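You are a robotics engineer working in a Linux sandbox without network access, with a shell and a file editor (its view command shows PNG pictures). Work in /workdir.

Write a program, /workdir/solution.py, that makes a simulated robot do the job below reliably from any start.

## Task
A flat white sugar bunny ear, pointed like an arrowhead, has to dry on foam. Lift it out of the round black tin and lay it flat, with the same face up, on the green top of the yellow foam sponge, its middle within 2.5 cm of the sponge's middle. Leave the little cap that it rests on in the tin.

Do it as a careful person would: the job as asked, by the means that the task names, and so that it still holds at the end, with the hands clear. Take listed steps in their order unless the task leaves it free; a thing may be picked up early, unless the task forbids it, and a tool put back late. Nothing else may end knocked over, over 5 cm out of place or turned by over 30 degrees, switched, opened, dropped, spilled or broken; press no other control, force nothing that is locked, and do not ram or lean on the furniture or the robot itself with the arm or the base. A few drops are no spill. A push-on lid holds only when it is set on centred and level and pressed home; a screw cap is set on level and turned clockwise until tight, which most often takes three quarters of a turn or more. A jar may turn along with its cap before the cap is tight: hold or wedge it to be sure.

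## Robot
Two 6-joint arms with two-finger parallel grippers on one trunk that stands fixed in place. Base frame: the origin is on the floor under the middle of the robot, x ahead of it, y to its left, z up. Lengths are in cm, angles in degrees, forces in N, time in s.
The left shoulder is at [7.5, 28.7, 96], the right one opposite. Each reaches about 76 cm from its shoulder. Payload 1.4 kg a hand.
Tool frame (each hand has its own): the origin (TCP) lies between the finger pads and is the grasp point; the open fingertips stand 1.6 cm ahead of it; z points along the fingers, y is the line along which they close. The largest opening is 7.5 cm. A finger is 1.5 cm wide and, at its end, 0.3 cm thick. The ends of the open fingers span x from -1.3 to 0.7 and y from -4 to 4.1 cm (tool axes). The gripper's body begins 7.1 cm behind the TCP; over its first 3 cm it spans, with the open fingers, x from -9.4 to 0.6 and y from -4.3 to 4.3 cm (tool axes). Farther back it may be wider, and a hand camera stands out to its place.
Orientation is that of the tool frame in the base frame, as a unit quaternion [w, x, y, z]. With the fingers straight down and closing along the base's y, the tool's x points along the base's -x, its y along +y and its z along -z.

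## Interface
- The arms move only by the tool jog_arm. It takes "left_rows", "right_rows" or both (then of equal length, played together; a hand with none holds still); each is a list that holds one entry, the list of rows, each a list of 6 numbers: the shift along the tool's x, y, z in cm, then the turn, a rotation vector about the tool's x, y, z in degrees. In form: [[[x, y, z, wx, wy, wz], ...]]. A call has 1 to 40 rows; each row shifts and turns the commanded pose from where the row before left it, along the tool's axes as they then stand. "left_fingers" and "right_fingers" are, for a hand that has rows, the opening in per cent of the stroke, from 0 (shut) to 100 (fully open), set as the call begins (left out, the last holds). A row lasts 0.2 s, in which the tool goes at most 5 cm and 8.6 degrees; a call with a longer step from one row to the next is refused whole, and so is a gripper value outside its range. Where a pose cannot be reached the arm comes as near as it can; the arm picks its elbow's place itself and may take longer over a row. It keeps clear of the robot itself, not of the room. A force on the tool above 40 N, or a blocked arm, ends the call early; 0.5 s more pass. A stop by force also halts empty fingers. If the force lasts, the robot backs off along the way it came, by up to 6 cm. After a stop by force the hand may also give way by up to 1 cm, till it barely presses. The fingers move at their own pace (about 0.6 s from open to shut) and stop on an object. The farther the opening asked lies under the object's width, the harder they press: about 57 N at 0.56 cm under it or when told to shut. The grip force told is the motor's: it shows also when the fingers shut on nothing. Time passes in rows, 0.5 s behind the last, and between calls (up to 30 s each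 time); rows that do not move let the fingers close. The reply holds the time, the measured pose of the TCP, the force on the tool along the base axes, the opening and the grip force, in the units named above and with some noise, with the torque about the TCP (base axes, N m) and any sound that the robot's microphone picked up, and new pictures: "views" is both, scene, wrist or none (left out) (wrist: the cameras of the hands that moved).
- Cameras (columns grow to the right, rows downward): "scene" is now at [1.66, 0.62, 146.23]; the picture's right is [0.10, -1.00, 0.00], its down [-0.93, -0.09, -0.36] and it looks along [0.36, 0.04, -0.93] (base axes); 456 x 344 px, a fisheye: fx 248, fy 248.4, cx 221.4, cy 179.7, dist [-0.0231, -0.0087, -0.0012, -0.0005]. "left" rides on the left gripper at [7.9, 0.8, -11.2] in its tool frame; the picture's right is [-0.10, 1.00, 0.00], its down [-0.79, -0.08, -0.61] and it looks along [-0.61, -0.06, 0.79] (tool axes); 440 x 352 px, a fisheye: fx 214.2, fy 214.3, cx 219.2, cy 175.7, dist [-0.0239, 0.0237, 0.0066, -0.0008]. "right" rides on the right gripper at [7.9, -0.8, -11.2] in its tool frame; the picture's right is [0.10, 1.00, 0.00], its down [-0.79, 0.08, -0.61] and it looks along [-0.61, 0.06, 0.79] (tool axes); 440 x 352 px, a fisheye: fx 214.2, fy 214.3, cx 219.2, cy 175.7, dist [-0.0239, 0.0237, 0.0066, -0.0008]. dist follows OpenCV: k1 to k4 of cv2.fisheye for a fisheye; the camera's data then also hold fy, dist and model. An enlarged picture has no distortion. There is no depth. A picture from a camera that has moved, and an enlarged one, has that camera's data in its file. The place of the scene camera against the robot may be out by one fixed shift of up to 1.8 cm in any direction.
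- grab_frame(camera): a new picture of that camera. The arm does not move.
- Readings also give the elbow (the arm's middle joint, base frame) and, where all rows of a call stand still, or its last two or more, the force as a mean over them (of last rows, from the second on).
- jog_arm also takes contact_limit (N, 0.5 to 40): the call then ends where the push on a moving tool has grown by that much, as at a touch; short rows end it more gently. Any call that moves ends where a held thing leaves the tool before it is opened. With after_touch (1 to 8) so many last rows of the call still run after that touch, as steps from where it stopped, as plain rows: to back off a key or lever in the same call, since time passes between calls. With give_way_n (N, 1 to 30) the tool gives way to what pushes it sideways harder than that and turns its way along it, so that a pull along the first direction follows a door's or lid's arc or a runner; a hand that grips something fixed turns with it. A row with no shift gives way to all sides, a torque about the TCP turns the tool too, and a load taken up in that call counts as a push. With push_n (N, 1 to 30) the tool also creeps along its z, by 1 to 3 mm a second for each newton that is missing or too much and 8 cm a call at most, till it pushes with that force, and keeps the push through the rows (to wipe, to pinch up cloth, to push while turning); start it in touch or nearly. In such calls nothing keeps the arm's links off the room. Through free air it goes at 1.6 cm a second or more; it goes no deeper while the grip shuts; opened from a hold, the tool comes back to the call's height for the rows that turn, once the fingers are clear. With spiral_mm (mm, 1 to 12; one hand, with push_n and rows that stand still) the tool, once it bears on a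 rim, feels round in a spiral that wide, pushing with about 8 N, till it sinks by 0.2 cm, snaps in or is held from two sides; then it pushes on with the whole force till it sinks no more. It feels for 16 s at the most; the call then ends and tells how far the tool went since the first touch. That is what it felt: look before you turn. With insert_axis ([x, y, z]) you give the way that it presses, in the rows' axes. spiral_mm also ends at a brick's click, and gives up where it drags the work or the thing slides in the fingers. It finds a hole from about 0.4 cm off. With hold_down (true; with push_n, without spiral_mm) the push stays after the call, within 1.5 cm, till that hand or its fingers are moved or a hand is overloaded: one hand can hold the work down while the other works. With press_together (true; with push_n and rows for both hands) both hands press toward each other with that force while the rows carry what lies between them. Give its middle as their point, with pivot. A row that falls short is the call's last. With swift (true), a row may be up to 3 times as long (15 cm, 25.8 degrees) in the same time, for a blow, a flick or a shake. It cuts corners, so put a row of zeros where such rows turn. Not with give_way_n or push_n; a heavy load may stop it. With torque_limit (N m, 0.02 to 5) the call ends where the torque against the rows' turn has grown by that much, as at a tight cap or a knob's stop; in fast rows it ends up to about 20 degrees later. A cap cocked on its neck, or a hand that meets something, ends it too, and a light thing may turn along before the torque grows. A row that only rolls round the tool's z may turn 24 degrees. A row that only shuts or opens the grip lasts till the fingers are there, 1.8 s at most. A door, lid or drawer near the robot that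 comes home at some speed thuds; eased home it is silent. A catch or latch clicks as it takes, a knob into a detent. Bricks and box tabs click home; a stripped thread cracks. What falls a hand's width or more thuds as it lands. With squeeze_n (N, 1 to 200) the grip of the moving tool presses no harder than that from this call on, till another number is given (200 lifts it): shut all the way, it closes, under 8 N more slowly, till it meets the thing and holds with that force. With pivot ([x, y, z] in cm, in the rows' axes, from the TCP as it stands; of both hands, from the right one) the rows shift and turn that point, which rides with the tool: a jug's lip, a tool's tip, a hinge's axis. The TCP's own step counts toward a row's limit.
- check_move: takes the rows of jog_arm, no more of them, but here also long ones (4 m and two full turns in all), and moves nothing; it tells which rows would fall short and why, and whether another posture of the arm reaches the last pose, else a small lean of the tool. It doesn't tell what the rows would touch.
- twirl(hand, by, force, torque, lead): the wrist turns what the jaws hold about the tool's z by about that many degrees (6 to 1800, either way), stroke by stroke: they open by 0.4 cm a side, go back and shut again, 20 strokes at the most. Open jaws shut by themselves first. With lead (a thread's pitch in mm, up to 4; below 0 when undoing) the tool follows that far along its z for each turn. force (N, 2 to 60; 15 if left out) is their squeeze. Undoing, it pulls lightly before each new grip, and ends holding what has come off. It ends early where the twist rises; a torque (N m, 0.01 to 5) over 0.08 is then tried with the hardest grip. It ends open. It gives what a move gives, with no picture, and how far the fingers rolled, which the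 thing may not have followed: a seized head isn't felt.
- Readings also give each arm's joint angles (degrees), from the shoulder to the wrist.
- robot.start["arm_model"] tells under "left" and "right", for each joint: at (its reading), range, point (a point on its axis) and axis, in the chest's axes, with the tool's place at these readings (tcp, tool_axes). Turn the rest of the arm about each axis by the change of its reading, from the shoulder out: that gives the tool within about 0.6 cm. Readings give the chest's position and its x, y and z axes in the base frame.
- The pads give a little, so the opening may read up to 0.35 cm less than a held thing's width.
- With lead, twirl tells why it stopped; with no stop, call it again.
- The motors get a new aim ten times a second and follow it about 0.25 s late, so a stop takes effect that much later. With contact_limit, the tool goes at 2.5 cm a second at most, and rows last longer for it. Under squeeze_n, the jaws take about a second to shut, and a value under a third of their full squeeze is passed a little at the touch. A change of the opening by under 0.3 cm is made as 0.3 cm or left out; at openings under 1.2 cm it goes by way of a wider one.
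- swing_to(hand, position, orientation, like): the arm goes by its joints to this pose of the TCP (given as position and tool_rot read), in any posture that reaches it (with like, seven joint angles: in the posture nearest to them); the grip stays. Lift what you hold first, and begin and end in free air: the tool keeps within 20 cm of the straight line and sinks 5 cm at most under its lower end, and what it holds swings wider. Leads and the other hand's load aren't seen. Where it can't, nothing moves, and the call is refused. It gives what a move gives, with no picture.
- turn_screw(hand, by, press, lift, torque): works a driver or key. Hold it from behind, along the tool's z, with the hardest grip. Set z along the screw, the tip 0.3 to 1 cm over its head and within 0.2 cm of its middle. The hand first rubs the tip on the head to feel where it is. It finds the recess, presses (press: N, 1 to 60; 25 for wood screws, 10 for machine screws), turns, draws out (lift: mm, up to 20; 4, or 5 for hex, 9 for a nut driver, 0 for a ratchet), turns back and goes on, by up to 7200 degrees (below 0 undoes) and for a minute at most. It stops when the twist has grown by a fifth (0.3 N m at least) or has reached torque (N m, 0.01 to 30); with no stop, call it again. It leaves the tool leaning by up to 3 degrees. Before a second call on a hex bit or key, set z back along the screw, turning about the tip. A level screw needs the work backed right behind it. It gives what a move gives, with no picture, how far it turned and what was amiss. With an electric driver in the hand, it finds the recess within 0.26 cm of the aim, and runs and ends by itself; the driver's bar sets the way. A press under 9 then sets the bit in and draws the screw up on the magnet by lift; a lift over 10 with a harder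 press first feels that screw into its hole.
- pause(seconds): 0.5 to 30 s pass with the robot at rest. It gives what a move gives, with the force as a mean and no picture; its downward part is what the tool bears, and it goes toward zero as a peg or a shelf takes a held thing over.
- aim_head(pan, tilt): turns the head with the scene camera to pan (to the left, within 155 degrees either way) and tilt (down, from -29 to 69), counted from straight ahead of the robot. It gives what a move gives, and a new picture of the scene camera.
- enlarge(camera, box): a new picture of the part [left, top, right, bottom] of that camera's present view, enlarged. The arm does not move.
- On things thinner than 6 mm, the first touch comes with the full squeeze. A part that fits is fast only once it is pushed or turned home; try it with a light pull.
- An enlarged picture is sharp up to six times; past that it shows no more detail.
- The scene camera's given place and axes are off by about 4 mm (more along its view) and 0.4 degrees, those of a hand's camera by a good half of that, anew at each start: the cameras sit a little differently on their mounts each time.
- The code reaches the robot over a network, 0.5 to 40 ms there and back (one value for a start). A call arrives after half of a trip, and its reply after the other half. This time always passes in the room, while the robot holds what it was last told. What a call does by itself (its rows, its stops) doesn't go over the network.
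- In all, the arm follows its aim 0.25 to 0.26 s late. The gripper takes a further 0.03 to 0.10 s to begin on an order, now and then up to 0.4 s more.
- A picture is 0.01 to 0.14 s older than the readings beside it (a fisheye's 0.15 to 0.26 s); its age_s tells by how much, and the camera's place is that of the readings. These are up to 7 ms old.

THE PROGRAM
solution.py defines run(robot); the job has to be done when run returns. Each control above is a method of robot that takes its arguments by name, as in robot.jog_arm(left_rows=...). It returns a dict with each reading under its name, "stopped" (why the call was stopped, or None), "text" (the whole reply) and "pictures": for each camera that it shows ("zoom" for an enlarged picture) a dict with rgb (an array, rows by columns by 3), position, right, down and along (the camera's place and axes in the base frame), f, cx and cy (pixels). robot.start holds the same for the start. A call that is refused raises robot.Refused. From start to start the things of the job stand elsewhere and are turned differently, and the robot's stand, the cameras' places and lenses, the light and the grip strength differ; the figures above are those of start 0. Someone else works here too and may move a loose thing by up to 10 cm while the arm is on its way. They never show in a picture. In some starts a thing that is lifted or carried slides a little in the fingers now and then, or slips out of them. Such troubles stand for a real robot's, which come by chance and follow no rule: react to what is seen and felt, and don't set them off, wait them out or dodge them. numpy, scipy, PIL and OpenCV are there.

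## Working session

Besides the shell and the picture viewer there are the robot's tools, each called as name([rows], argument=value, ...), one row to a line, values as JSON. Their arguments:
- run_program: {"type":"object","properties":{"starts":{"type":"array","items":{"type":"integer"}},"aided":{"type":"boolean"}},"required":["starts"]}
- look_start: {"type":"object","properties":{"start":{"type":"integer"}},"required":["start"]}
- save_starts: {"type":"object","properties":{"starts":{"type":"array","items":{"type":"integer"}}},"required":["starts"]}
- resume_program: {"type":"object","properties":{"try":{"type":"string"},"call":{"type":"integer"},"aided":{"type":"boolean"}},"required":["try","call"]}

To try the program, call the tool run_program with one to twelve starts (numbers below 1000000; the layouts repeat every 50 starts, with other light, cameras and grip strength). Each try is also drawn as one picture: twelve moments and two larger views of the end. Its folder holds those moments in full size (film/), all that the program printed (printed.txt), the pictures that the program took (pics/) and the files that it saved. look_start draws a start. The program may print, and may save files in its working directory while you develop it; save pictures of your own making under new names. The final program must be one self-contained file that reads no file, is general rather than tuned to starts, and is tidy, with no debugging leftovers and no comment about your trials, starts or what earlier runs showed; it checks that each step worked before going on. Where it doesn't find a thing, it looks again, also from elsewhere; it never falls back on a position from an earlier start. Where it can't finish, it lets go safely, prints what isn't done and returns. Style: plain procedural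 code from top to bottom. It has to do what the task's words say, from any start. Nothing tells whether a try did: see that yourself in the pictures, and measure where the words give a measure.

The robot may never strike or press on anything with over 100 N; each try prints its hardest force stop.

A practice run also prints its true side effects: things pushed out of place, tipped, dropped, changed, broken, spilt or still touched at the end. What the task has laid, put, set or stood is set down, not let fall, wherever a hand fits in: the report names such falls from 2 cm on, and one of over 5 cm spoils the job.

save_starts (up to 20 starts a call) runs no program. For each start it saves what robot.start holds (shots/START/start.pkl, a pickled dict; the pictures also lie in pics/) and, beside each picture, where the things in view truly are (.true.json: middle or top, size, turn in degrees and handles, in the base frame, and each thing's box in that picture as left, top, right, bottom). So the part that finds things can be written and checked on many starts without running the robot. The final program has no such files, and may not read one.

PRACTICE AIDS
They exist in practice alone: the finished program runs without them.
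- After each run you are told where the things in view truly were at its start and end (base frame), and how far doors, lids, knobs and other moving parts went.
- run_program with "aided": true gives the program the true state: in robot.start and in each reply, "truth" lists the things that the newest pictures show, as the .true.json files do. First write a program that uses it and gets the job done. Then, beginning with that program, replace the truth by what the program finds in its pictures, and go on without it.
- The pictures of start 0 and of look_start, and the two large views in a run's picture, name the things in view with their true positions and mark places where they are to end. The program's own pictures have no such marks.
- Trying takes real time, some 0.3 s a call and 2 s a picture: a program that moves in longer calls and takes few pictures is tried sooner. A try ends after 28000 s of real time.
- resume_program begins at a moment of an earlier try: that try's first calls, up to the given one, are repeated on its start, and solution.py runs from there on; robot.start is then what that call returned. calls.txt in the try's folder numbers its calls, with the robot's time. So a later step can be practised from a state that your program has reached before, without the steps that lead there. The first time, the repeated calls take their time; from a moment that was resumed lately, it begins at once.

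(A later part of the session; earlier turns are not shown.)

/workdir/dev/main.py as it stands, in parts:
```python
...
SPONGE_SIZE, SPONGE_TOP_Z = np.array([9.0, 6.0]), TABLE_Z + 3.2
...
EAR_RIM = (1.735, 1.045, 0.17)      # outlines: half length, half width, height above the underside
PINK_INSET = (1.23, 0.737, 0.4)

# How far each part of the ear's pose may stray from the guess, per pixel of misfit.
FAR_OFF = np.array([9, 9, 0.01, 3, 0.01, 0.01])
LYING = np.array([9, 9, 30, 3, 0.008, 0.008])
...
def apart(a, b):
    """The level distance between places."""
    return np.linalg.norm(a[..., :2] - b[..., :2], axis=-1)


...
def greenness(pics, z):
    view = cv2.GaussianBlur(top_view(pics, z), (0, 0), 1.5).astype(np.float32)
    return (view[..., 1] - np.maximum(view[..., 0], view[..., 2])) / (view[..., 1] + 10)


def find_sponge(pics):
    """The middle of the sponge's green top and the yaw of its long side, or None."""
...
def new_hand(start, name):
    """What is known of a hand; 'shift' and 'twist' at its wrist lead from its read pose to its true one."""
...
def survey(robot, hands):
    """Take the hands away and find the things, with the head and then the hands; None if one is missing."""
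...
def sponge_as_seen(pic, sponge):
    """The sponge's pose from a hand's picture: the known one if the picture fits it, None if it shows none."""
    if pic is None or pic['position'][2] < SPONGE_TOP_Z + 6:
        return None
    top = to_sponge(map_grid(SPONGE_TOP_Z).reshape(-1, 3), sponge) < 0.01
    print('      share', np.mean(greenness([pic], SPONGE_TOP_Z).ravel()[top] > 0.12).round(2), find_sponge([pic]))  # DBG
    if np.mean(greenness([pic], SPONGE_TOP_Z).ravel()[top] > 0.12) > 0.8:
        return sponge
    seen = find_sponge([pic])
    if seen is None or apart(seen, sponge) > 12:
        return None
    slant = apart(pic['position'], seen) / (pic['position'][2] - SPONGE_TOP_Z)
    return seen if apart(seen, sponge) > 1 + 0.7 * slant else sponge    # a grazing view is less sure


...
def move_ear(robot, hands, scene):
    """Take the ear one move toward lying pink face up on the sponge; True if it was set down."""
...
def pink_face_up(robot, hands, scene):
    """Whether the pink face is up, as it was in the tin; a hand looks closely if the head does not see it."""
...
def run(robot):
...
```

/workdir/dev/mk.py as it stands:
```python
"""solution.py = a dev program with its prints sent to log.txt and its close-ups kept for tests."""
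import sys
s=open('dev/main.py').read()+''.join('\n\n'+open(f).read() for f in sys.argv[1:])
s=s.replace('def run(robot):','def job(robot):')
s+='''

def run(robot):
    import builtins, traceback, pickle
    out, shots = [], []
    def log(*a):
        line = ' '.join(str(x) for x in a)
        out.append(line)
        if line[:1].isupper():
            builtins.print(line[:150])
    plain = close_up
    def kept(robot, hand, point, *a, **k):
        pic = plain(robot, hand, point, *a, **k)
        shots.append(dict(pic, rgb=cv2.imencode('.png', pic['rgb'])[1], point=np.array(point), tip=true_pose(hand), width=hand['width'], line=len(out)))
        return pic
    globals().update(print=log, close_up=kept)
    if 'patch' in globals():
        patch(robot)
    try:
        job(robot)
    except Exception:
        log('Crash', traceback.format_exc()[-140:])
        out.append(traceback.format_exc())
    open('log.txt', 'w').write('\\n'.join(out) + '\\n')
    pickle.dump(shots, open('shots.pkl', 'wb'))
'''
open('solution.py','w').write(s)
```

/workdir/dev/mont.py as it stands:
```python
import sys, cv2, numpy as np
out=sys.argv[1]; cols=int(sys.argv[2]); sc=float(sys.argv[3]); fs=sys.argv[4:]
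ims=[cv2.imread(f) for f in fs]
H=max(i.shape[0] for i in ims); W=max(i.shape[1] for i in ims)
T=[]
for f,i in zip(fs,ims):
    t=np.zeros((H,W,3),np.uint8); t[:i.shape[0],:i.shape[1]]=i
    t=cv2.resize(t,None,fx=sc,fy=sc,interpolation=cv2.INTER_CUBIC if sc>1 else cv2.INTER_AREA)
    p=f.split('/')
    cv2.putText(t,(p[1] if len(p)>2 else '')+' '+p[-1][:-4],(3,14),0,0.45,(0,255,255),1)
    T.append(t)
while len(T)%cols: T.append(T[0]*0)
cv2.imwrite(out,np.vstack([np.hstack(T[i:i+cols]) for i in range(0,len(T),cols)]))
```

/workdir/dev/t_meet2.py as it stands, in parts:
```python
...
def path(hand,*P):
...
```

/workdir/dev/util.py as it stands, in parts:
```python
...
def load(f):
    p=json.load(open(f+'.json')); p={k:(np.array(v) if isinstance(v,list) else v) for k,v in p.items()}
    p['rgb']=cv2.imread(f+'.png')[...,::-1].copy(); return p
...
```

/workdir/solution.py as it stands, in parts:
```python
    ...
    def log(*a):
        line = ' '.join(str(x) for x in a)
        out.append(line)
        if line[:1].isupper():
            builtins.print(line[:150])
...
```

View /workdir/runs/074_start1812/film.png

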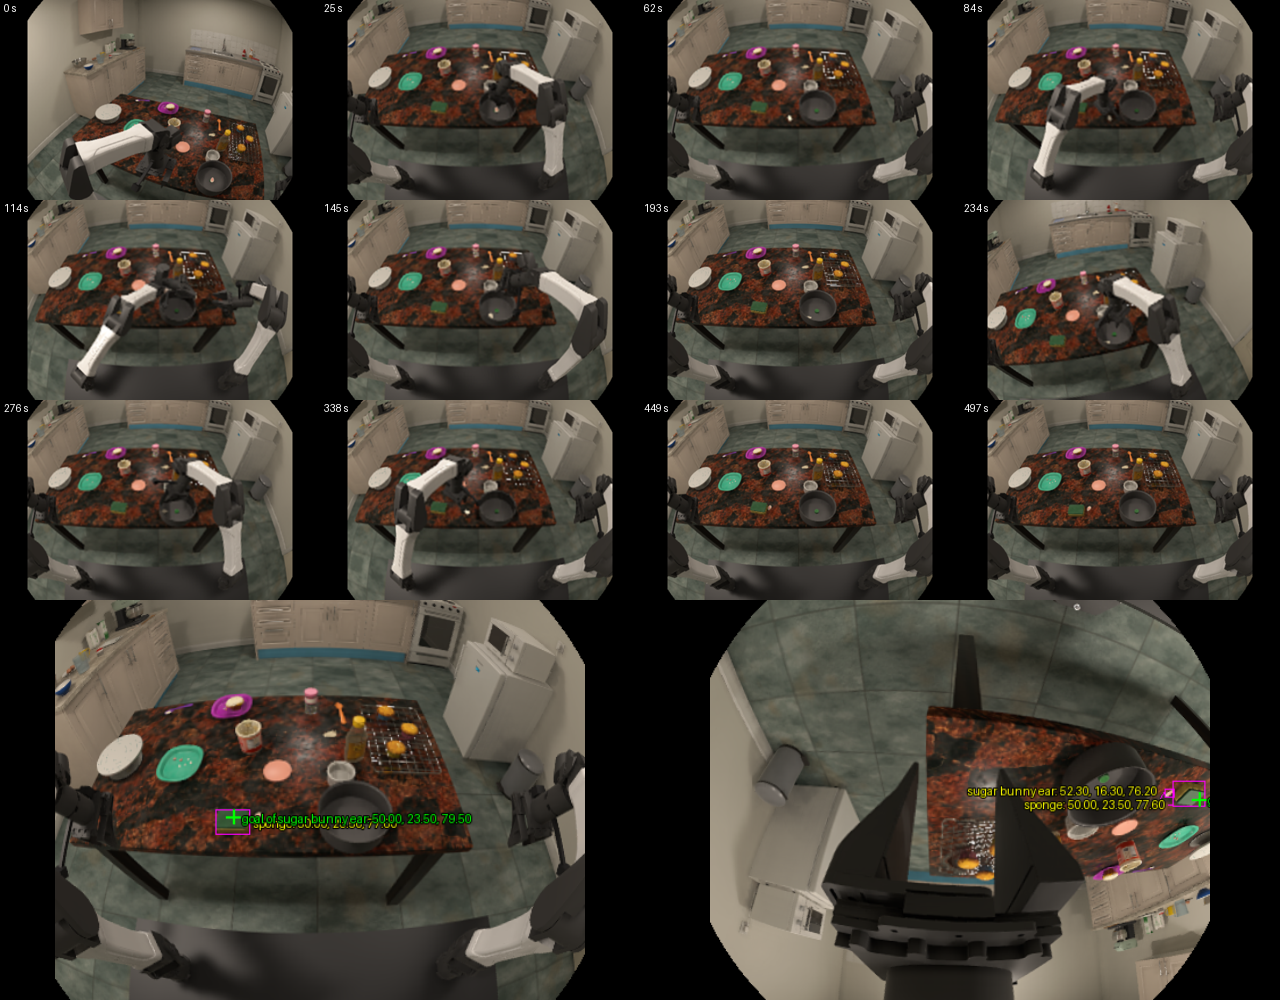

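```bash
cd /workdir; python - <<'EOF'
import glob,re
for f in sorted(glob.glob('runs/*/log.txt')):
    L=open(f).read().split('\n')
    for i,l in enumerate(L):
        if l.startswith('The') and 'held thing left' in l:
            row=re.search(r'row (\d+)',l).group(1)
            prev=[re.sub(' +',' ',x.strip())[:38] for x in L[max(0,i-3):i]]
            tip=re.search(r'tip (\[.*?\])',L[i+1]); 
            w=[x for x in L[:i] if x.strip().startswith(('risen','lifted'))]
            print(f[5:-8],l.split()[1],'row',row,re.sub(' +',' ',tip.group(1)) if tip else '', 'W',w[-1].split()[1] if w else '', '|',' | '.join(prev[-2:]))
EOF
```

```text
012_start0 right row 7  W  | NOT located 50 21 | NOT located 51 26
014_start1 right row 16 [47.25 14.38 87.35] W 3.33 | risen 3.33 [ 46.71 -13.97 86.18] | lay 2.6 [48.99 20.22 79.2 ] [37.43 38.
017_start20 right row 15 [53.59 9.89 87.25] W 3.38 | risen 3.38 [ 55.38 -17.46 86.06] | lay 3.06 [55.22 15.28 79.2 ] [42.61 41
018_start26 right row 5 [55.37 -9.43 77.67] W  | see None w 4.7 tip-ear [-0.17 -0.38 -0 | see None w 3.22 tip-ear [-0.29 -0.44 -
022_start2 right row 5 [36.47 0.3 77.09] W 3.41 | see None 0 w 4.21 tip-ear [ 0.03 -0.37 | see None 0 w 2.29 tip-ear [-0.05 -0.3 
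022_start6 right row 10 [45.39 9.72 95.26] W 2.05 | lifted 2.05 | risen 2.05 [ 51.93 -12.14 86. ]
035_start11 left row 5 [37.11 -1.96 84.84] W 3.34 | see None 0 w 3.34 tip-ear [-0.3 0.58 0 | lifted 3.34
035_start13 right row 11 [44.99 10.43 95.16] W 3.0 | lifted 3.0 | risen 3.0 [53.87 -6.13 85.79]
035_start23 right row 7 [51.86 1.93 86.15] W 3.2 | see None 0 w 3.24 tip-ear [0.02 0.3 0. | lifted 3.2
035_start23 left row 7 [44.16 2.51 86.21] W 2.12 | see None 0 w 2.12 tip-ear [-0.21 0.21  | lifted 2.12
035_start27 right row 9 [ 40.62 -14.28 76.49] W 3.42 | stalled 3.76 3.469999999999999 [-0.34  | see None 0 w 2.39 tip-ear [-0.34 -0.09
035_start27 right row 7 [ 37.24 -15.47 76.7 ] W 0.0 | see None 0 w 4.64 tip-ear [ 0.43 -0.23 | see None 0 w 2.28 tip-ear [-0.48 -0.6 
035_start4 right row 8 [ 50.91 -11.65 76.9 ] W 3.43 | see None 0 w 4.83 tip-ear [0.16 0.66 0 | see None 0 w 3.38 tip-ear [-0.29 0.54 
036_start27 right row 7 [45.6 1.72 95.96] W 2.13 | lifted 2.13 | risen 2.13 [ 55.04 -13.26 85.96]
036_start27 right row 7 [45.54 3.56 95.88] W 3.23 | lifted 3.23 | risen 3.23 [ 44.02 -13.98 86.34]
036_start54 right row 9 [ 56.65 -13.11 90.41] W 2.05 | lifted 2.05 | risen 2.05 [ 62.57 -16.37 85.94]
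036_start54 right row 7 [45.62 0.75 96.49] W 2.14 | lifted 2.14 | risen 2.14 [ 59.9 -24.43 85.92]
037_start206 right row 5 [54.73 -3.32 86.09] W 3.3 | risen 3.3 [ 54.44 -14.66 85.87] | lay 4.85 [56.64 14.27 79.2 ] [41.16 50
039_start255 right row 5 [53.11 -4.09 86.29] W 3.38 | risen 3.38 [ 54.86 -13.93 85.99] | lay 5.87 [50.2 21.71 79.2 ] [49.47 53.
039_start255 right row 7 [ 49.5 -15.14 77.18] W 3.38 | see None 0 w 4.18 tip-ear [-0.79 -0.24 | see None 0 w 2.18 tip-ear [-0.55 -0.35
039_start273 left row 12 [55.73 8.08 86.27] W 3.41 | risen 3.41 [49.02 -3.86 86.14] | lay 0.68 [58. 10.56 79.2 ] [-20.49 26.
039_start273 left row 8 [51.95 4.3 77.07] W 3.41 | see None 0 w 4.66 tip-ear [ 0.17 -1.08 | see None 0 w 2.1 tip-ear [ 0.63 -1.37 
046_start4 left row 8 [54.56 0.36 87.36] W 2.07 | risen 2.07 [46.4 4.68 86.04] | lay 2.58 [58.6 -1.7 79.2] [-31.09 35. 
052_start407 right row 5 [52.05 -9.16 76.84] W 3.39 | see None 0 w 3.79 tip-ear [-0.02 -0.36 | see None 0 w 2.13 tip-ear [-0.15 -0.37
052_start424 right row 23 [45.57 -7.46 97.02] W 2.08 | see [46.81 94.89 5.67 3.08 0.06 0.17]  | see [46.7 94.87 5.68 3.07 0.06 0.17] 0
052_start424 left row 16 [46.47 10.37 95.94] W 2.05 | see [ 51.36 -95.86 6.7 6.33 -0.03 0.01 | see [ 51.24 -96.25 6.93 6.36 -0.05 -0.
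053_start401 left row 11 [47.26 18.86 87.18] W 2.07 | The pink face does not show on the oth | lay 0.08 [48.21 18.9 79.2 ] [-14.73 14
053_start403 right row 8 [49.38 -3.59 76.75] W 3.4 | feel [-0.1 -0.24 0.1 ] | see None 0 w 2.07 tip-ear [ 0.06 -0.22
053_start403 right row 7 [48.16 -4.66 86.46] W 2.05 | see None 0 w 2.05 tip-ear [-0.36 -0.5  | lifted 2.05
053_start403 left row 6 [41.64 -2.59 76.78] W 1.01 | see [42.86 -2.33 75.88 7.16 0.01 -0. ] | see [42.73 -2.19 75.86 7.16 0.01 -0. ]
053_start405 right row 7 [45.62 4.61 95.8 ] W 2.04 | lifted 2.04 | risen 2.04 [ 56.31 -10.03 85.74]
053_start415 right row 7 [ 49.44 -17.1 77.62] W 3.41 | see [ 50.22 -17.71 76.39 5.41 0.01 0.  | see None 0 w 2.27 tip-ear [-0.45 0.73 
053_start422 left row 5 [47.57 12.18 86.45] W 2.06 | risen 2.06 [44.21 3.75 86.13] | lay 0.13 [49.58 14.92 79.2 ] [-19.1 17
057_start615 right row 13 [52.65 1.54 87.27] W 2.66 | risen 2.66 [ 48.98 -23.86 85.97] | lay 1.92 [54.74 3.04 79.2 ] [34.12 29.
057_start711 left row 3 [39.73 8.95 76.4 ] W 2.18 | down [0.22 0.05 1.35] 2.18 | down [0.25 0.04 0.76] 2.18
057_start800 right row 10 [40.34 -3.11 86.53] W 3.4 | risen 3.4 [ 49.59 -20.67 86.26] | lay 1.93 [40.88 -2.24 76. ] [68.53 8. 
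057_start821 right row 6 [ 39.89 -20.23 77.58] W 3.4 | feel [-0.86 -0.78 0.27] | see None 0 w 2.27 tip-ear [-0.94 -0.72
059_start1008 left row 4 [51.54 22.29 82.36] W 3.39 | sponge [51.62 22.35 79.2 1.27] w 3.31 | lay 0.12 [51.67 22.27 79.2 ] [-9.59 20
059_start1026 right row 11 [55.72 2.59 87.34] W 3.34 | risen 3.34 [53.12 -9.54 85.97] | lay 7.49 [58.99 10.38 79.2 ] [22.3 53.
060_start1113 right row 7 [54.22 -4.46 77.28] W 3.43 | see [54.98 -5.38 75.6 2.52 -0. 0. ] 0. | lead -1.28 3.2
060_start1120 right row 6 [ 51.21 -19.24 77.19] W 3.38 | see [ 52.43 -18.68 76.46 6.89 0. -0. ] | lead -0.79 3.2
060_start615 right row 18 [45.12 19.88 94.86] W 2.07 | lifted 2.07 | risen 2.07 [41.07 -4.25 86.25]
062_start255 right row 15 [48.88 19.48 87.55] W 3.39 | risen 3.39 [ 54.14 -14.3 86.05] | lay 6.97 [50.19 21.7 79.2 ] [49.47 53.
062_start255 left row 9 [49.9 21.67 86.95] W 2.06 | risen 2.06 [41.73 17.38 86.04] | lay 0.12 [50.2 21.72 79.2 ] [-10.63 14
064_start1226 right row 5 [59.3 8.41 81.7 ] W 3.33 | sponge None w 3.3 | lead 0.48 1.65
066_start1405 right row 12 [46.17 -6.5 91.6 ] W 3.4 | share 0.03 [49.13 23.67 79.2 1.65] | sponge [49.13 23.67 79.2 1.65] w 3.4
066_start1414 right row 17 [ 49.55 -24.22 92.83] W 3.41 | share 0.03 [52.26 17.67 79.2 2.59] | sponge [52.26 17.67 79.2 2.59] w 3.41
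066_start1414 right row 7 [43.68 -7.12 77.57] W 3.41 | see None 0 w 1.85 tip-ear [-0.63 0.6 0 | lead -1.59 3.2
066_start1414 right row 7 [41.93 -6.5 86.48] W 2.05 | lead -1.07 3.2 | lifted 2.05
067_start1405 right row 18 [42.79 22.54 87.33] W 3.4 | lay 26.56 [45.18 30.89 79.2 ] [57.23 6 | beside [-1.94 -7.48 0. ] 3.0 3.0
068_start1631 left row 5 [61.01 5.97 76.25] W 3.4 | lead 1.01 0.25 | see [60.92 6.38 76.04 6.55 0.01 0. ] 1
068_start1633 left row 6 [55.57 20.5 77.22] W 3.41 | see [55.85 20.5 75.84 7.5 -0.01 0. ] 0 | lead -1.08 3.2
068_start1638 right row 8 [47.76 1.07 86.97] W 3.4 | lifted 3.4 | risen 3.4 [47.19 -9.86 86.18]
073_start41 right row 5 [51.38 -1.86 93.31] W 2.11 | lay 11.79 [66.53 10.79 79.2 ] [33.97 5 | beside [-5.58 -4.76 0. ] 3.9 3.9
073_start41 left row 17 [ 44.56 -20.24 94.89] W 2.07 | lifted 2.07 | risen 2.07 [50.41 30.4 86.08]
073_start41 right row 13 [ 60.22 -20.11 87. ] W 2.18 | lay 13.34 [66.53 10.79 79.2 ] [33.98 5 | beside [-1.96 -6.83 0. ] 2.1 4.9
073_start41 right row 4 [64.08 3.43 83.67] W 2.04 | sponge [67.02 11.11 79.2 2.79] w 2.0 | lay 10.62 [66.52 10.78 79.2 ] [33.97 5
074_start1812 right row 17 [45.21 -9.73 96.26] W 2.05 | see [48.8 94.56 6.23 6.56 -0.03 0.07]  | parked True [-0.31 0.06 0.24]
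074_start1812 right row 4 [49.36 15.98 82.22] W 2.05 | lay 5.1 [50.39 22.17 79.2 ] [49.62 53. | sunk [-1.27 -9.2 3.18]
074_start1812 left row 9 [50.31 16.32 77.02] W 2.05 | see [51.74 16.1 75.93 2.88 0. -0. ] 0. | lead -0.99 3.34
```

```bash
cd /workdir; ls runs/071_start244/pics/*right.png runs/071_start144/pics/*right.png runs/071_start241/pics/*right.png | tr '\n' ' '; cat dev/util.py; grep -h "share" runs/06[2-9]*/log.txt runs/07*/log.txt | awk '{print ($2<0.8)?"low":"ok", $3=="None"?"None":"found"}' | sort | uniq -c
```

```text
runs/071_start144/pics/000_right.png runs/071_start144/pics/008_right.png runs/071_start144/pics/016_right.png runs/071_start144/pics/040_right.png runs/071_start144/pics/049_right.png runs/071_start144/pics/053_right.png runs/071_start144/pics/071_right.png runs/071_start144/pics/122_right.png runs/071_start241/pics/000_right.png runs/071_start241/pics/009_right.png runs/071_start241/pics/017_right.png runs/071_start241/pics/043_right.png runs/071_start241/pics/052_right.png runs/071_start241/pics/056_right.png runs/071_start241/pics/074_right.png runs/071_start244/pics/000_right.png runs/071_start244/pics/008_right.png runs/071_start244/pics/016_right.png runs/071_start244/pics/040_right.png runs/071_start244/pics/049_right.png runs/071_start244/pics/053_right.png runs/071_start244/pics/069_right.png import json, cv2, numpy as np
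def load(f):
    p=json.load(open(f+'.json')); p={k:(np.array(v) if isinstance(v,list) else v) for k,v in p.items()}
    p['rgb']=cv2.imread(f+'.png')[...,::-1].copy(); return p
import pickle
def shots(d):
    L=pickle.load(open(d+'/shots.pkl','rb'))
    for p in L: p['rgb']=cv2.imdecode(p['rgb'],1)
    return L
     10 low None
     33 low found
      2 ok None
     85 ok found
```

```bash
cd /workdir; python dev/mont.py dev/v.png 3 1.0 runs/071_start244/pics/040_right.png runs/071_start144/pics/040_right.png runs/071_start241/pics/043_right.png runs/071_start244/pics/053_right.png runs/071_start144/pics/053_right.png runs/071_start241/pics/056_right.png; grep -H "share" runs/06[2-9]*/log.txt runs/07*/log.txt | awk '$3<0.8' | cut -c6-90
```

```text
065_start1226/log.txt:      share 0.49 [58.92  8.31 79.2   1.89]
065_start1226/log.txt:      share 0.54 None
065_start1326/log.txt:      share 0.7 [59.17 10.16 79.2   1.88]
066_start1400/log.txt:      share 0.05 [47.17 17.34 79.2   0.48]
066_start1402/log.txt:      share 0.0 None
066_start1405/log.txt:      share 0.03 [49.13 23.67 79.2   1.65]
066_start1407/log.txt:      share 0.04 [58.39 18.85 79.2   2.4 ]
066_start1410/log.txt:      share 0.0 [47.06 12.17 79.2   1.03]
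066_start1414/log.txt:      share 0.03 [52.26 17.67 79.2   2.59]
066_start1414/log.txt:      share 0.72 [52.47 18.57 79.2   2.5 ]
066_start1414/log.txt:      share 0.76 [52.28 18.44 79.2   2.52]
066_start1426/log.txt:      share 0.4 [59.61  9.25 79.2   1.87]
066_start1428/log.txt:      share 0.0 [55.59  5.31 79.2   0.43]
066_start1432/log.txt:      share 0.0 [56.39 16.96 79.2   1.07]
066_start1434/log.txt:      share 0.67 [54.56  7.12 79.2   1.25]
066_start1437/log.txt:      share 0.0 [45.97 14.64 79.2   2.17]
066_start1438/log.txt:      share 0.0 [48.06 11.05 79.2   2.98]
067_start1414/log.txt:      share 0.02 [52.48 17.84 79.2   2.51]
067_start1414/log.txt:      share 0.1 None
067_start1414/log.txt:      share 0.05 None
067_start1501/log.txt:      share 0.75 [46.23 19.18 79.2   2.88]
067_start1501/log.txt:      share 0.69 [46.08 19.   79.2   2.88]
067_start1501/log.txt:      share 0.76 [46.02 19.74 79.2   2.83]
067_start1509/log.txt:      share 0.46 [46.26 27.96 79.2   0.49]
067_start1511/log.txt:      share 0.59 [49.91 24.53 79.2   1.19]
067_start1515/log.txt:      share 0.25 [55.22  1.42 79.2   3.14]
067_start1517/log.txt:      share 0.28 [49.53 28.49 79.2   2.58]
067_start1518/log.txt:      share 0.67 [42.48 18.32 79.2   0.62]
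067_start1520/log.txt:      share 0.38 [54.92 14.74 79.2   3.14]
067_start1521/log.txt:      share 0.03 [48.14  8.09 79.2   0.22]
067_start1522/log.txt:      share 0.0 [49.58 15.1  79.2   3.14]
067_start1526/log.txt:      share 0.3 [58.85  9.74 79.2   1.97]
068_start1614/log.txt:      share 0.68 [52.34 19.17 79.2   2.6 ]
068_start1635/log.txt:      share 0.79 [37.56 22.89 79.2   0.26]
068_start1637/log.txt:      share 0.77 [46.27 15.63 79.2   2.13]
071_start144/log.txt:      share 0.17 None
071_start144/log.txt:      share 0.6 None
071_start241/log.txt:      share 0.28 None
071_start241/log.txt:      share 0.38 None
071_start244/log.txt:      share 0.03 None
071_start244/log.txt:      share 0.15 None
074_start1800/log.txt:      share 0.75 [48.86 18.87 79.2   0.45]
074_start1812/log.txt:      share 0.79 [50.24 21.36 79.2   1.42]
```

View /workdir/dev/v.png

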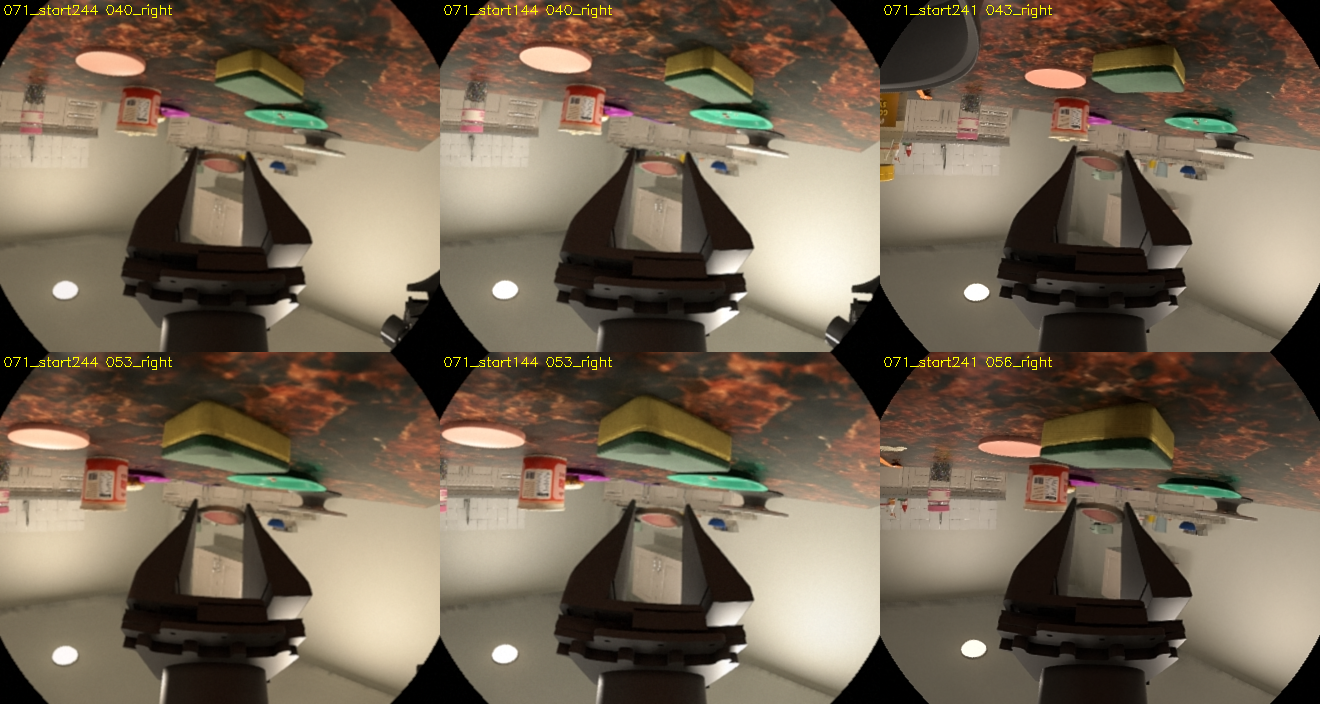

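```bash
cd /workdir; cat > dev/t_graze.py <<'EOF'
import sys; sys.path.insert(0,'dev')
from main import *
from util import load
for f,boxes in (('runs/071_start244/pics/040_right',[(250,78,275,90)]),('runs/071_start144/pics/040_right',[(255,78,280,90)]),('runs/071_start241/pics/043_right',[(240,76,290,88)])):
    p=load(f); v=cv2.GaussianBlur(p['rgb'],(0,0),0.7).astype(float)
    g=(v[...,1]-np.maximum(v[...,0],v[...,2]))/(v[...,1]+10)
    for l,t,r,b in boxes: print(f,np.percentile(g[t:b,l:r],[5,50,95]).round(3), v[t:b,l:r].mean((0,1)), 'table',np.percentile(g[5:40,150:330],[50,90,97,99.5]).round(3))
EOF
python dev/t_graze.py
```

```text
runs/071_start244/pics/040_right [0.08 0.09 0.21] [100.15 112.54  82.2 ] table [-0.41 -0.15 -0.09 -0.04]
runs/071_start144/pics/040_right [0.1  0.12 0.15] [132.38 151.52 120.38] table [-0.4  -0.1  -0.05 -0.02]
runs/071_start241/pics/043_right [0.1  0.12 0.13] [106.79 122.44  95.66] table [-0.63 -0.26 -0.12 -0.05]
```

```bash
cd /workdir; tail -62 runs/073_start41/calls.txt | tr '\n' ';'; printf 'def run(robot):\n    r = robot.pause(seconds=1)\n    print(r["left_gripper_width"], r["right_gripper_width"], r["right_position"], r["left_position"])\n' > solution.py; sed -n 38,110p runs/073_start41/calls.txt | tr '\n' ';'
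```

```text
333 432.9 s enlarge;334 435.3 s jog_arm;335 435.3 s enlarge;336 436.7 s jog_arm;337 436.7 s enlarge;338 437.8 s jog_arm;339 437.8 s enlarge;340 439.2 s jog_arm;341 439.2 s enlarge;342 440.4 s jog_arm;343 440.4 s enlarge;344 441.5 s jog_arm;345 441.5 s enlarge;346 442.7 s jog_arm;347 443.8 s jog_arm;348 446.5 s jog_arm;349 446.5 s enlarge;350 448.9 s jog_arm;351 451.0 s jog_arm;352 453.4 s jog_arm;353 457.1 s jog_arm;354 461.0 s jog_arm;355 466.5 s jog_arm;356 468.0 s jog_arm;357 468.1 s enlarge;358 469.4 s jog_arm;359 469.5 s enlarge;360 470.6 s jog_arm;361 470.7 s enlarge;362 472.4 s jog_arm;363 472.5 s enlarge;364 473.9 s jog_arm;365 473.9 s enlarge;366 475.3 s jog_arm;367 475.3 s enlarge;368 477.7 s jog_arm;369 477.7 s enlarge;370 479.9 s jog_arm;371 482.1 s jog_arm;372 486.6 s jog_arm;373 488.7 s jog_arm;374 494.2 s jog_arm;375 497.6 s jog_arm;376 497.6 s grab_frame;377 499.8 s jog_arm;378 503.6 s jog_arm;379 503.6 s grab_frame;380 506.0 s jog_arm;381 507.3 s jog_arm;382 508.6 s jog_arm;383 509.7 s jog_arm;384 510.8 s jog_arm;385 513.8 s jog_arm;386 514.9 s jog_arm;387 517.3 s jog_arm;388 522.6 s jog_arm;389 523.6 s aim_head;390 523.6 s enlarge;391 523.6 s enlarge;392 523.7 s enlarge;393 526.3 s grab_frame;394 526.6 s grab_frame;38 52.8 s jog_arm;39 57.1 s jog_arm;40 58.1 s pause;41 59.3 s jog_arm;42 60.4 s jog_arm;43 61.4 s aim_head;44 61.4 s enlarge;45 61.4 s enlarge;46 61.5 s enlarge;47 63.9 s grab_frame;48 64.2 s grab_frame;49 67.4 s jog_arm;50 68.9 s jog_arm;51 68.9 s enlarge;52 69.0 s enlarge;53 75.1 s jog_arm;54 75.1 s grab_frame;55 75.4 s enlarge;56 76.8 s jog_arm;57 78.5 s jog_arm;58 78.5 s enlarge;59 80.1 s jog_arm;60 80.1 s enlarge;61 81.6 s jog_arm;62 81.6 s enlarge;63 83.6 s jog_arm;64 83.6 s enlarge;65 85.0 s jog_arm;66 85.0 s enlarge;67 86.1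 s jog_arm;68 86.1 s enlarge;69 87.3 s jog_arm;70 87.3 s enlarge;71 88.5 s jog_arm;72 88.5 s enlarge;73 89.8 s jog_arm;74 89.8 s enlarge;75 91.2 s jog_arm;76 91.2 s enlarge;77 92.3 s jog_arm;78 93.5 s jog_arm;79 96.8 s jog_arm;80 96.8 s enlarge;81 99.2 s jog_arm;82 101.1 s jog_arm;83 103.5 s jog_arm;84 103.5 s grab_frame;85 105.7 s jog_arm;86 105.7 s grab_frame;87 107.5 s jog_arm;88 108.8 s jog_arm;89 110.1 s jog_arm;90 111.2 s jog_arm;91 113.0 s jog_arm;92 115.3 s jog_arm;93 119.4 s jog_arm;94 120.5 s jog_arm;95 121.5 s aim_head;96 121.5 s enlarge;97 121.6 s enlarge;98 121.6 s enlarge;99 123.6 s grab_frame;100 123.8 s grab_frame;101 130.7 s jog_arm;102 130.7 s grab_frame;103 131.0 s enlarge;104 132.9 s jog_arm;105 134.6 s jog_arm;106 134.6 s enlarge;107 136.2 s jog_arm;108 136.2 s enlarge;109 137.7 s jog_arm;110 137.7 s enlarge;
```

resume_program(try="073_start41", call=39)

```text
start 41: the program ran to its end; ended at 59 s after 1 calls; force stops 0; side effects: ear tipped; ear was dropped, not set down; picture: runs/075_start41/film.png
truly, at the start (base frame, cm): sugar bunny ear middle [61.0, -17.0, 77.7], turned 0.0 degrees; sponge middle [67.5, 10.5, 77.6]; cake tin middle [61.0, -17.0, 79.7], turned -90.0 degrees
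truly, at the end (base frame, cm): sugar bunny ear middle [55.0, -3.2, 76.2], turned -147.0 degrees; sponge middle [67.5, 10.5, 77.6]
7.51 4.66 [27.73, -46.95, 101.32] [26.75, 45.15, 101.49]
```

resume_program(try="073_start41", call=94)

```text
start 41: the program ran to its end; ended at 122 s after 1 calls; force stops 0; side effects: ear was dropped, not set down; picture: runs/076_start41/film.png
truly, at the start (base frame, cm): sugar bunny ear middle [61.0, -17.0, 77.7], turned 0.0 degrees; sponge middle [67.5, 10.5, 77.6]; cake tin middle [61.0, -17.0, 79.7], turned -90.0 degrees
truly, at the end (base frame, cm): sugar bunny ear middle [50.5, -0.1, 76.2], turned 67.0 degrees; sponge middle [67.5, 10.5, 77.6]
truly, parts that move: golden syrup bottle flip lid turns from 0 (shut) to 150 (open) degrees: -0 at the start, -0 to -0 on the way, -0 at the end
5.0 4.66 [27.04, -47.3, 102.02] [37.04, 47.89, 102.06]
```

resume_program(try="073_start41", call=384)

```text
start 41: the program ran to its end; ended at 509 s after 1 calls; force stops 0; side effects: cake tin was pushed out of place; cake tin is still touched; ear was dropped, not set down; picture: runs/077_start41/film.png
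truly, at the start (base frame, cm): sugar bunny ear middle [61.0, -17.0, 77.7], turned 0.0 degrees; sponge middle [67.5, 10.5, 77.6]; cake tin middle [61.0, -17.0, 79.7], turned -90.0 degrees
truly, at the end (base frame, cm): sugar bunny ear middle [51.5, -0.5, 76.2], turned 70.0 degrees; sponge middle [67.5, 10.5, 77.6]; ramekin middle [81.3, -13.1, 78.3], turned -88.0 degrees; tub lid middle [81.5, 6.5, 76.4], turned -90.0 degrees; golden syrup bottle flip lid middle [88.0, -20.0, 93.1], turned to -0.0 degrees (shut 0.0, open 150.0); cake tin middle [67.5, -17.6, 79.7], turned -82.0 degrees; golden syrup bottle middle [88.0, -20.0, 84.3], turned -70.0 degrees; jar cap middle [105.0, -5.0, 86.1], turned -90.0 degrees; sprinkle jar middle [105.0, -5.0, 81.2], turned -90.0 degrees; frosting tub middle [94.4, 17.2, 80.6], turned -90.0 degrees; plastic spoon middle [104.0, -17.5, 76.6], turned 6.0 degrees; plain cupcake in a yellow case middle [89.1, -35.1, 80.2]; cooling rack middle [100.0, -39.0, 76.9], turned 0.0 degrees
truly, parts that move: golden syrup bottle flip lid turns from 0 (shut) to 150 (open) degrees: -0 at the start, -0 to -0 on the way, -0 at the end; turntable platter turns from 0 (shut) to 360 (open) degrees: 0 at the start, 0 to 0 on the way, 0 at the end
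5.0 0.0 [76.62, -4.56, 91.04] [35.5, 48.6, 103.11]
```

```bash
cd /workdir; python - <<'EOF'
s=open('dev/main.py').read()
s=s.replace("""    print('      share', np.mean(greenness([pic], SPONGE_TOP_Z).ravel()[top] > 0.12).round(2), find_sponge([pic]))  # DBG
    if np.mean(greenness([pic], SPONGE_TOP_Z).ravel()[top] > 0.12) > 0.8:
""","""    print('      share', np.mean(greenness([pic], SPONGE_TOP_Z).ravel()[top] > 0.05).round(2), find_sponge([pic]))  # DBG
    if np.mean(greenness([pic], SPONGE_TOP_Z).ravel()[top] > 0.05) > 0.8:    # seen aslant, the green is pale
""")
old=s[s.index("def run(robot):"):]
new='''def run(robot):
    hands = [new_hand(robot.start, name) for name in ('left', 'right')]
    just_laid, laid_at, near_enough = False, None, WELL_CENTRED
    for attempts_left in range(ATTEMPTS, -1, -1):
        scene = survey(robot, hands)
        if scene is None:
            print('Not done: the ear, the tin or the sponge could not be found.')
            return
        if just_laid:
            laid_at = scene['ear']
        laid = laid_at is not None and apart(laid_at, scene['ear']) < 0.4       # set down, and not fallen since
        off_middle = apart(scene['ear'], scene['sponge'])
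        if laid and off_middle < near_enough and pink_face_up(robot, hands, scene):
            print('Done: the ear lies pink face up on the sponge, %.1f cm from its middle.' % off_middle)
            if scene['cap'] is None:
                print('Not confirmed: the cap could not be seen in the tin.')
            return
        if laid and off_middle < CENTRED:       # one more try to better it
            near_enough = CENTRED
        if attempts_left == 0 or sum(hand['bumps'] for hand in hands) > 3:    # more bumps would shove things about
            break
        just_laid = move_ear(robot, hands, scene)
    print('Not done: the ear has not been laid face up on the middle of the sponge.')
'''
s=s.replace(old,new)
s=s.replace("""PINK_INSET = (1.23, 0.737, 0.4)
""","""PINK_INSET = (1.23, 0.737, 0.4)
WELL_CENTRED, CENTRED = 1.4, 2.0    # from the sponge's middle, with room for the camera's error
ATTEMPTS = 12
""")
open('dev/main.py','w').write(s)
EOF
python dev/mk.py
```

```text
(no output)
```

run_program(starts=[41,255,273,206,1026,1812,1008,1226,36,344,444,544])

```text
start 41: the program ran to its end; ended at 68 s after 50 calls; force stops 0; side effects: none; picture: runs/078_start41/film.png
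truly, at the start (base frame, cm): sugar bunny ear middle [61.0, -17.0, 77.7], turned 0.0 degrees; sponge middle [67.5, 10.5, 77.6]; cake tin middle [61.0, -17.0, 79.7], turned -90.0 degrees
truly, at the end (base frame, cm): sugar bunny ear middle [66.6, 10.1, 79.4], turned -46.0 degrees; sponge middle [67.4, 10.5, 77.6]
truly, parts that move: golden syrup bottle flip lid turns from 0 (shut) to 150 (open) degrees: -0 at the start, -0 to -0 on the way, -0 at the end
Done: the ear lies pink face up on the sponge, 0.7 cm from its middle.

start 255: the program ran to its end; ended at 70 s after 52 calls; force stops 0; side effects: none; picture: runs/078_start255/film.png
truly, at the start (base frame, cm): sugar bunny ear middle [55.5, -12.0, 77.7], turned 0.0 degrees; sponge middle [50.3, 22.9, 77.6]
truly, at the end (base frame, cm): sugar bunny ear middle [49.7, 22.7, 79.4], turned -38.0 degrees; sponge middle [50.2, 22.7, 77.6]
truly, parts that move: golden syrup bottle flip lid turns from 0 (shut) to 150 (open) degrees: -0 at the start, -0 to -0 on the way, -0 at the end
Done: the ear lies pink face up on the sponge, 0.1 cm from its middle.

start 273: the program ran to its end; ended at 76 s after 61 calls; force stops 0; side effects: none; picture: runs/078_start273/film.png
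truly, at the start (base frame, cm): sugar bunny ear middle [51.0, -4.1, 77.7], turned 0.0 degrees; sponge middle [58.4, 12.4, 77.6]; cake tin middle [51.0, -4.1, 79.7], turned -90.0 degrees
truly, at the end (base frame, cm): sugar bunny ear middle [58.2, 12.3, 79.4], turned 70.0 degrees; sponge middle [58.4, 12.4, 77.6]
truly, parts that move: golden syrup bottle flip lid turns from 0 (shut) to 150 (open) degrees: -0 at the start, -0 to -0 on the way, -0 at the end
Done: the ear lies pink face up on the sponge, 0.1 cm from its middle.

start 206: the program ran to its end; ended at 119 s after 94 calls; force stops 0; side effects: none; picture: runs/078_start206/film.png
truly, at the start (base frame, cm): sugar bunny ear middle [56.0, -14.0, 77.7], turned 0.0 degrees; sponge middle [57.0, 14.3, 77.6]; cake tin middle [56.0, -14.0, 79.7], turned -90.0 degrees
truly, at the end (base frame, cm): sugar bunny ear middle [56.9, 14.2, 79.4], turned -19.0 degrees; sponge middle [57.3, 14.4, 77.6]
truly, parts that move: golden syrup bottle flip lid turns from 0 (shut) to 150 (open) degrees: -0 at the start, -0 to -0 on the way, -0 at the end
The right hand stopped early: stopped in row 3 (right hand): the held thing left the tool; the commanded pose is now the measured one
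Done: the ear lies pink face up on the sponge, 0.3 cm from its middle.

start 1026: the program ran to its end; ended at 68 s after 51 calls; force stops 0; side effects: none; picture: runs/078_start1026/film.png
truly, at the start (base frame, cm): sugar bunny ear middle [56.0, -8.8, 77.7], turned 0.0 degrees; sponge middle [60.7, 9.9, 77.6]; cake tin middle [56.0, -8.8, 79.7], turned -90.0 degrees
truly, at the end (base frame, cm): sugar bunny ear middle [60.4, 9.9, 79.4], turned -62.0 degrees; sponge middle [60.7, 9.9, 77.6]
truly, parts that move: golden syrup bottle flip lid turns from 0 (shut) to 150 (open) degrees: -0 at the start, -0 to -0 on the way, -0 at the end
Done: the ear lies pink face up on the sponge, 0.0 cm from its middle.

start 1812: the program ran to its end; ended at 70 s after 51 calls; force stops 0; side effects: none; picture: runs/078_start1812/film.png
truly, at the start (base frame, cm): sugar bunny ear middle [50.4, -12.0, 77.7], turned 0.0 degrees; sponge middle [51.9, 22.1, 77.6]; cake tin middle [50.4, -12.0, 79.7], turned -90.0 degrees; lid middle [50.4, -12.0, 76.9], turned -90.0 degrees
truly, at the end (base frame, cm): sugar bunny ear middle [51.6, 22.1, 79.4], turned -53.0 degrees; sponge middle [51.8, 22.0, 77.6]
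truly, parts that move: golden syrup bottle flip lid turns from 0 (shut) to 150 (open) degrees: -0 at the start, -0 to -0 on the way, -0 at the end
Done: the ear lies pink face up on the sponge, 0.2 cm from its middle.

start 1008: the program ran to its end; ended at 70 s after 51 calls; force stops 0; side effects: none; picture: runs/078_start1008/film.png
truly, at the start (base frame, cm): sugar bunny ear middle [51.0, -2.5, 77.7], turned 0.0 degrees; sponge middle [53.5, 23.0, 77.6]; cake tin middle [51.0, -2.5, 79.7], turned -90.0 degrees; lid middle [51.0, -2.5, 76.9], turned -90.0 degrees; tub lid middle [71.5, 21.0, 76.4], turned -90.0 degrees
truly, at the end (base frame, cm): sugar bunny ear middle [53.5, 22.8, 79.4], turned 80.0 degrees; sponge middle [53.5, 23.0, 77.6]
truly, parts that move: golden syrup bottle flip lid turns from 0 (shut) to 150 (open) degrees: -0 at the start, -0 to -0 on the way, -0 at the end
Done: the ear lies pink face up on the sponge, 0.1 cm from its middle.

start 1226: the program ran to its end; ended at 67 s after 51 calls; force stops 0; side effects: none; picture: runs/078_start1226/film.png
truly, at the start (base frame, cm): sponge middle [60.7, 9.9, 77.6]; cake tin middle [56.0, -8.8, 79.7], turned -90.0 degrees
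truly, at the end (base frame, cm): sugar bunny ear middle [60.4, 9.9, 79.4], turned -63.0 degrees; sponge middle [60.7, 9.9, 77.6]
truly, parts that move: golden syrup bottle flip lid turns from 0 (shut) to 150 (open) degrees: -0 at the start, -0 to -0 on the way, -0 at the end
Done: the ear lies pink face up on the sponge, 0.1 cm from its middle.

start 36: the program ran to its end; ended at 71 s after 58 calls; force stops 0; side effects: none; picture: runs/078_start36/film.png
truly, at the start (base frame, cm): sugar bunny ear middle [51.0, -7.1, 77.7], turned 0.0 degrees; sponge middle [44.5, 24.9, 77.6]; cake tin middle [51.0, -7.1, 79.7], turned -90.0 degrees; lid middle [51.0, -7.1, 76.9], turned -90.0 degrees
truly, at the end (base frame, cm): sugar bunny ear middle [44.6, 24.7, 79.4], turned 81.0 degrees; sponge middle [44.5, 24.9, 77.6]
truly, parts that move: golden syrup bottle flip lid turns from 0 (shut) to 150 (open) degrees: -0 at the start, -0 to -0 on the way, -0 at the end
Done: the ear lies pink face up on the sponge, 0.4 cm from its middle.

start 344: the program ran to its end; ended at 138 s after 100 calls; force stops 0; side effects: none; picture: runs/078_start344/film.png
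truly, at the start (base frame, cm): sugar bunny ear middle [55.3, -17.0, 77.7], turned 0.0 degrees; sponge middle [61.6, 20.1, 77.6]; cake tin middle [55.3, -17.0, 79.7], turned -90.0 degrees
truly, at the end (base frame, cm): sugar bunny ear middle [61.1, 19.9, 79.4], turned -13.0 degrees; sponge middle [61.5, 20.0, 77.6]
truly, parts that move: golden syrup bottle flip lid turns from 0 (shut) to 150 (open) degrees: -0 at the start, -0 to -0 on the way, -0 at the end
Done: the ear lies pink face up on the sponge, 0.1 cm from its middle.

start 444: the program ran to its end; ended at 278 s after 199 calls; force stops 0; side effects: none; picture: runs/078_start444/film.png
truly, at the start (base frame, cm): sugar bunny ear middle [55.3, -17.0, 77.7], turned 0.0 degrees; sponge middle [61.6, 20.1, 77.6]; cake tin middle [55.3, -17.0, 79.7], turned -90.0 degrees
truly, at the end (base frame, cm): sugar bunny ear middle [61.4, 20.4, 79.4], turned 169.0 degrees; sponge middle [61.4, 20.3, 77.6]
truly, parts that move: golden syrup bottle flip lid turns from 0 (shut) to 150 (open) degrees: -0 at the start, -0 to -0 on the way, -0 at the end; turntable platter turns from 0 (shut) to 360 (open) degrees: 0 at the start, 0 to 0 on the way, 0 at the end
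The right hand stopped early: stopped in row 15 (right hand): the held thing left the tool; the commanded pose is now the measured one
The right hand stopped early: stopped in row 4 (right hand): the held thing left the tool; the commanded pose is now the measured one
Done: the ear lies pink face up on the sponge, 0.5 cm from its middle.

start 544: the program ran to its end; ended at 132 s after 103 calls; force stops 1, the hardest at 40 N; side effects: none; picture: runs/078_start544/film.png
truly, at the start (base frame, cm): sugar bunny ear middle [55.3, -17.0, 77.7], turned 0.0 degrees; sponge middle [61.6, 20.1, 77.6]; cake tin middle [55.3, -17.0, 79.7], turned -90.0 degrees
truly, at the end (base frame, cm): sugar bunny ear middle [61.8, 20.1, 79.4], turned -6.0 degrees; sponge middle [61.4, 19.8, 77.6]
truly, parts that move: golden syrup bottle flip lid turns from 0 (shut) to 150 (open) degrees: -0 at the start, -0 to -0 on the way, -0 at the end
The right hand stopped early: stopped in row 13 (right hand): the force on the tool passed its limit at 40 N (the readings are from after the stop); t
Done: the ear lies pink face up on the sponge, 1.0 cm from its middle.
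```

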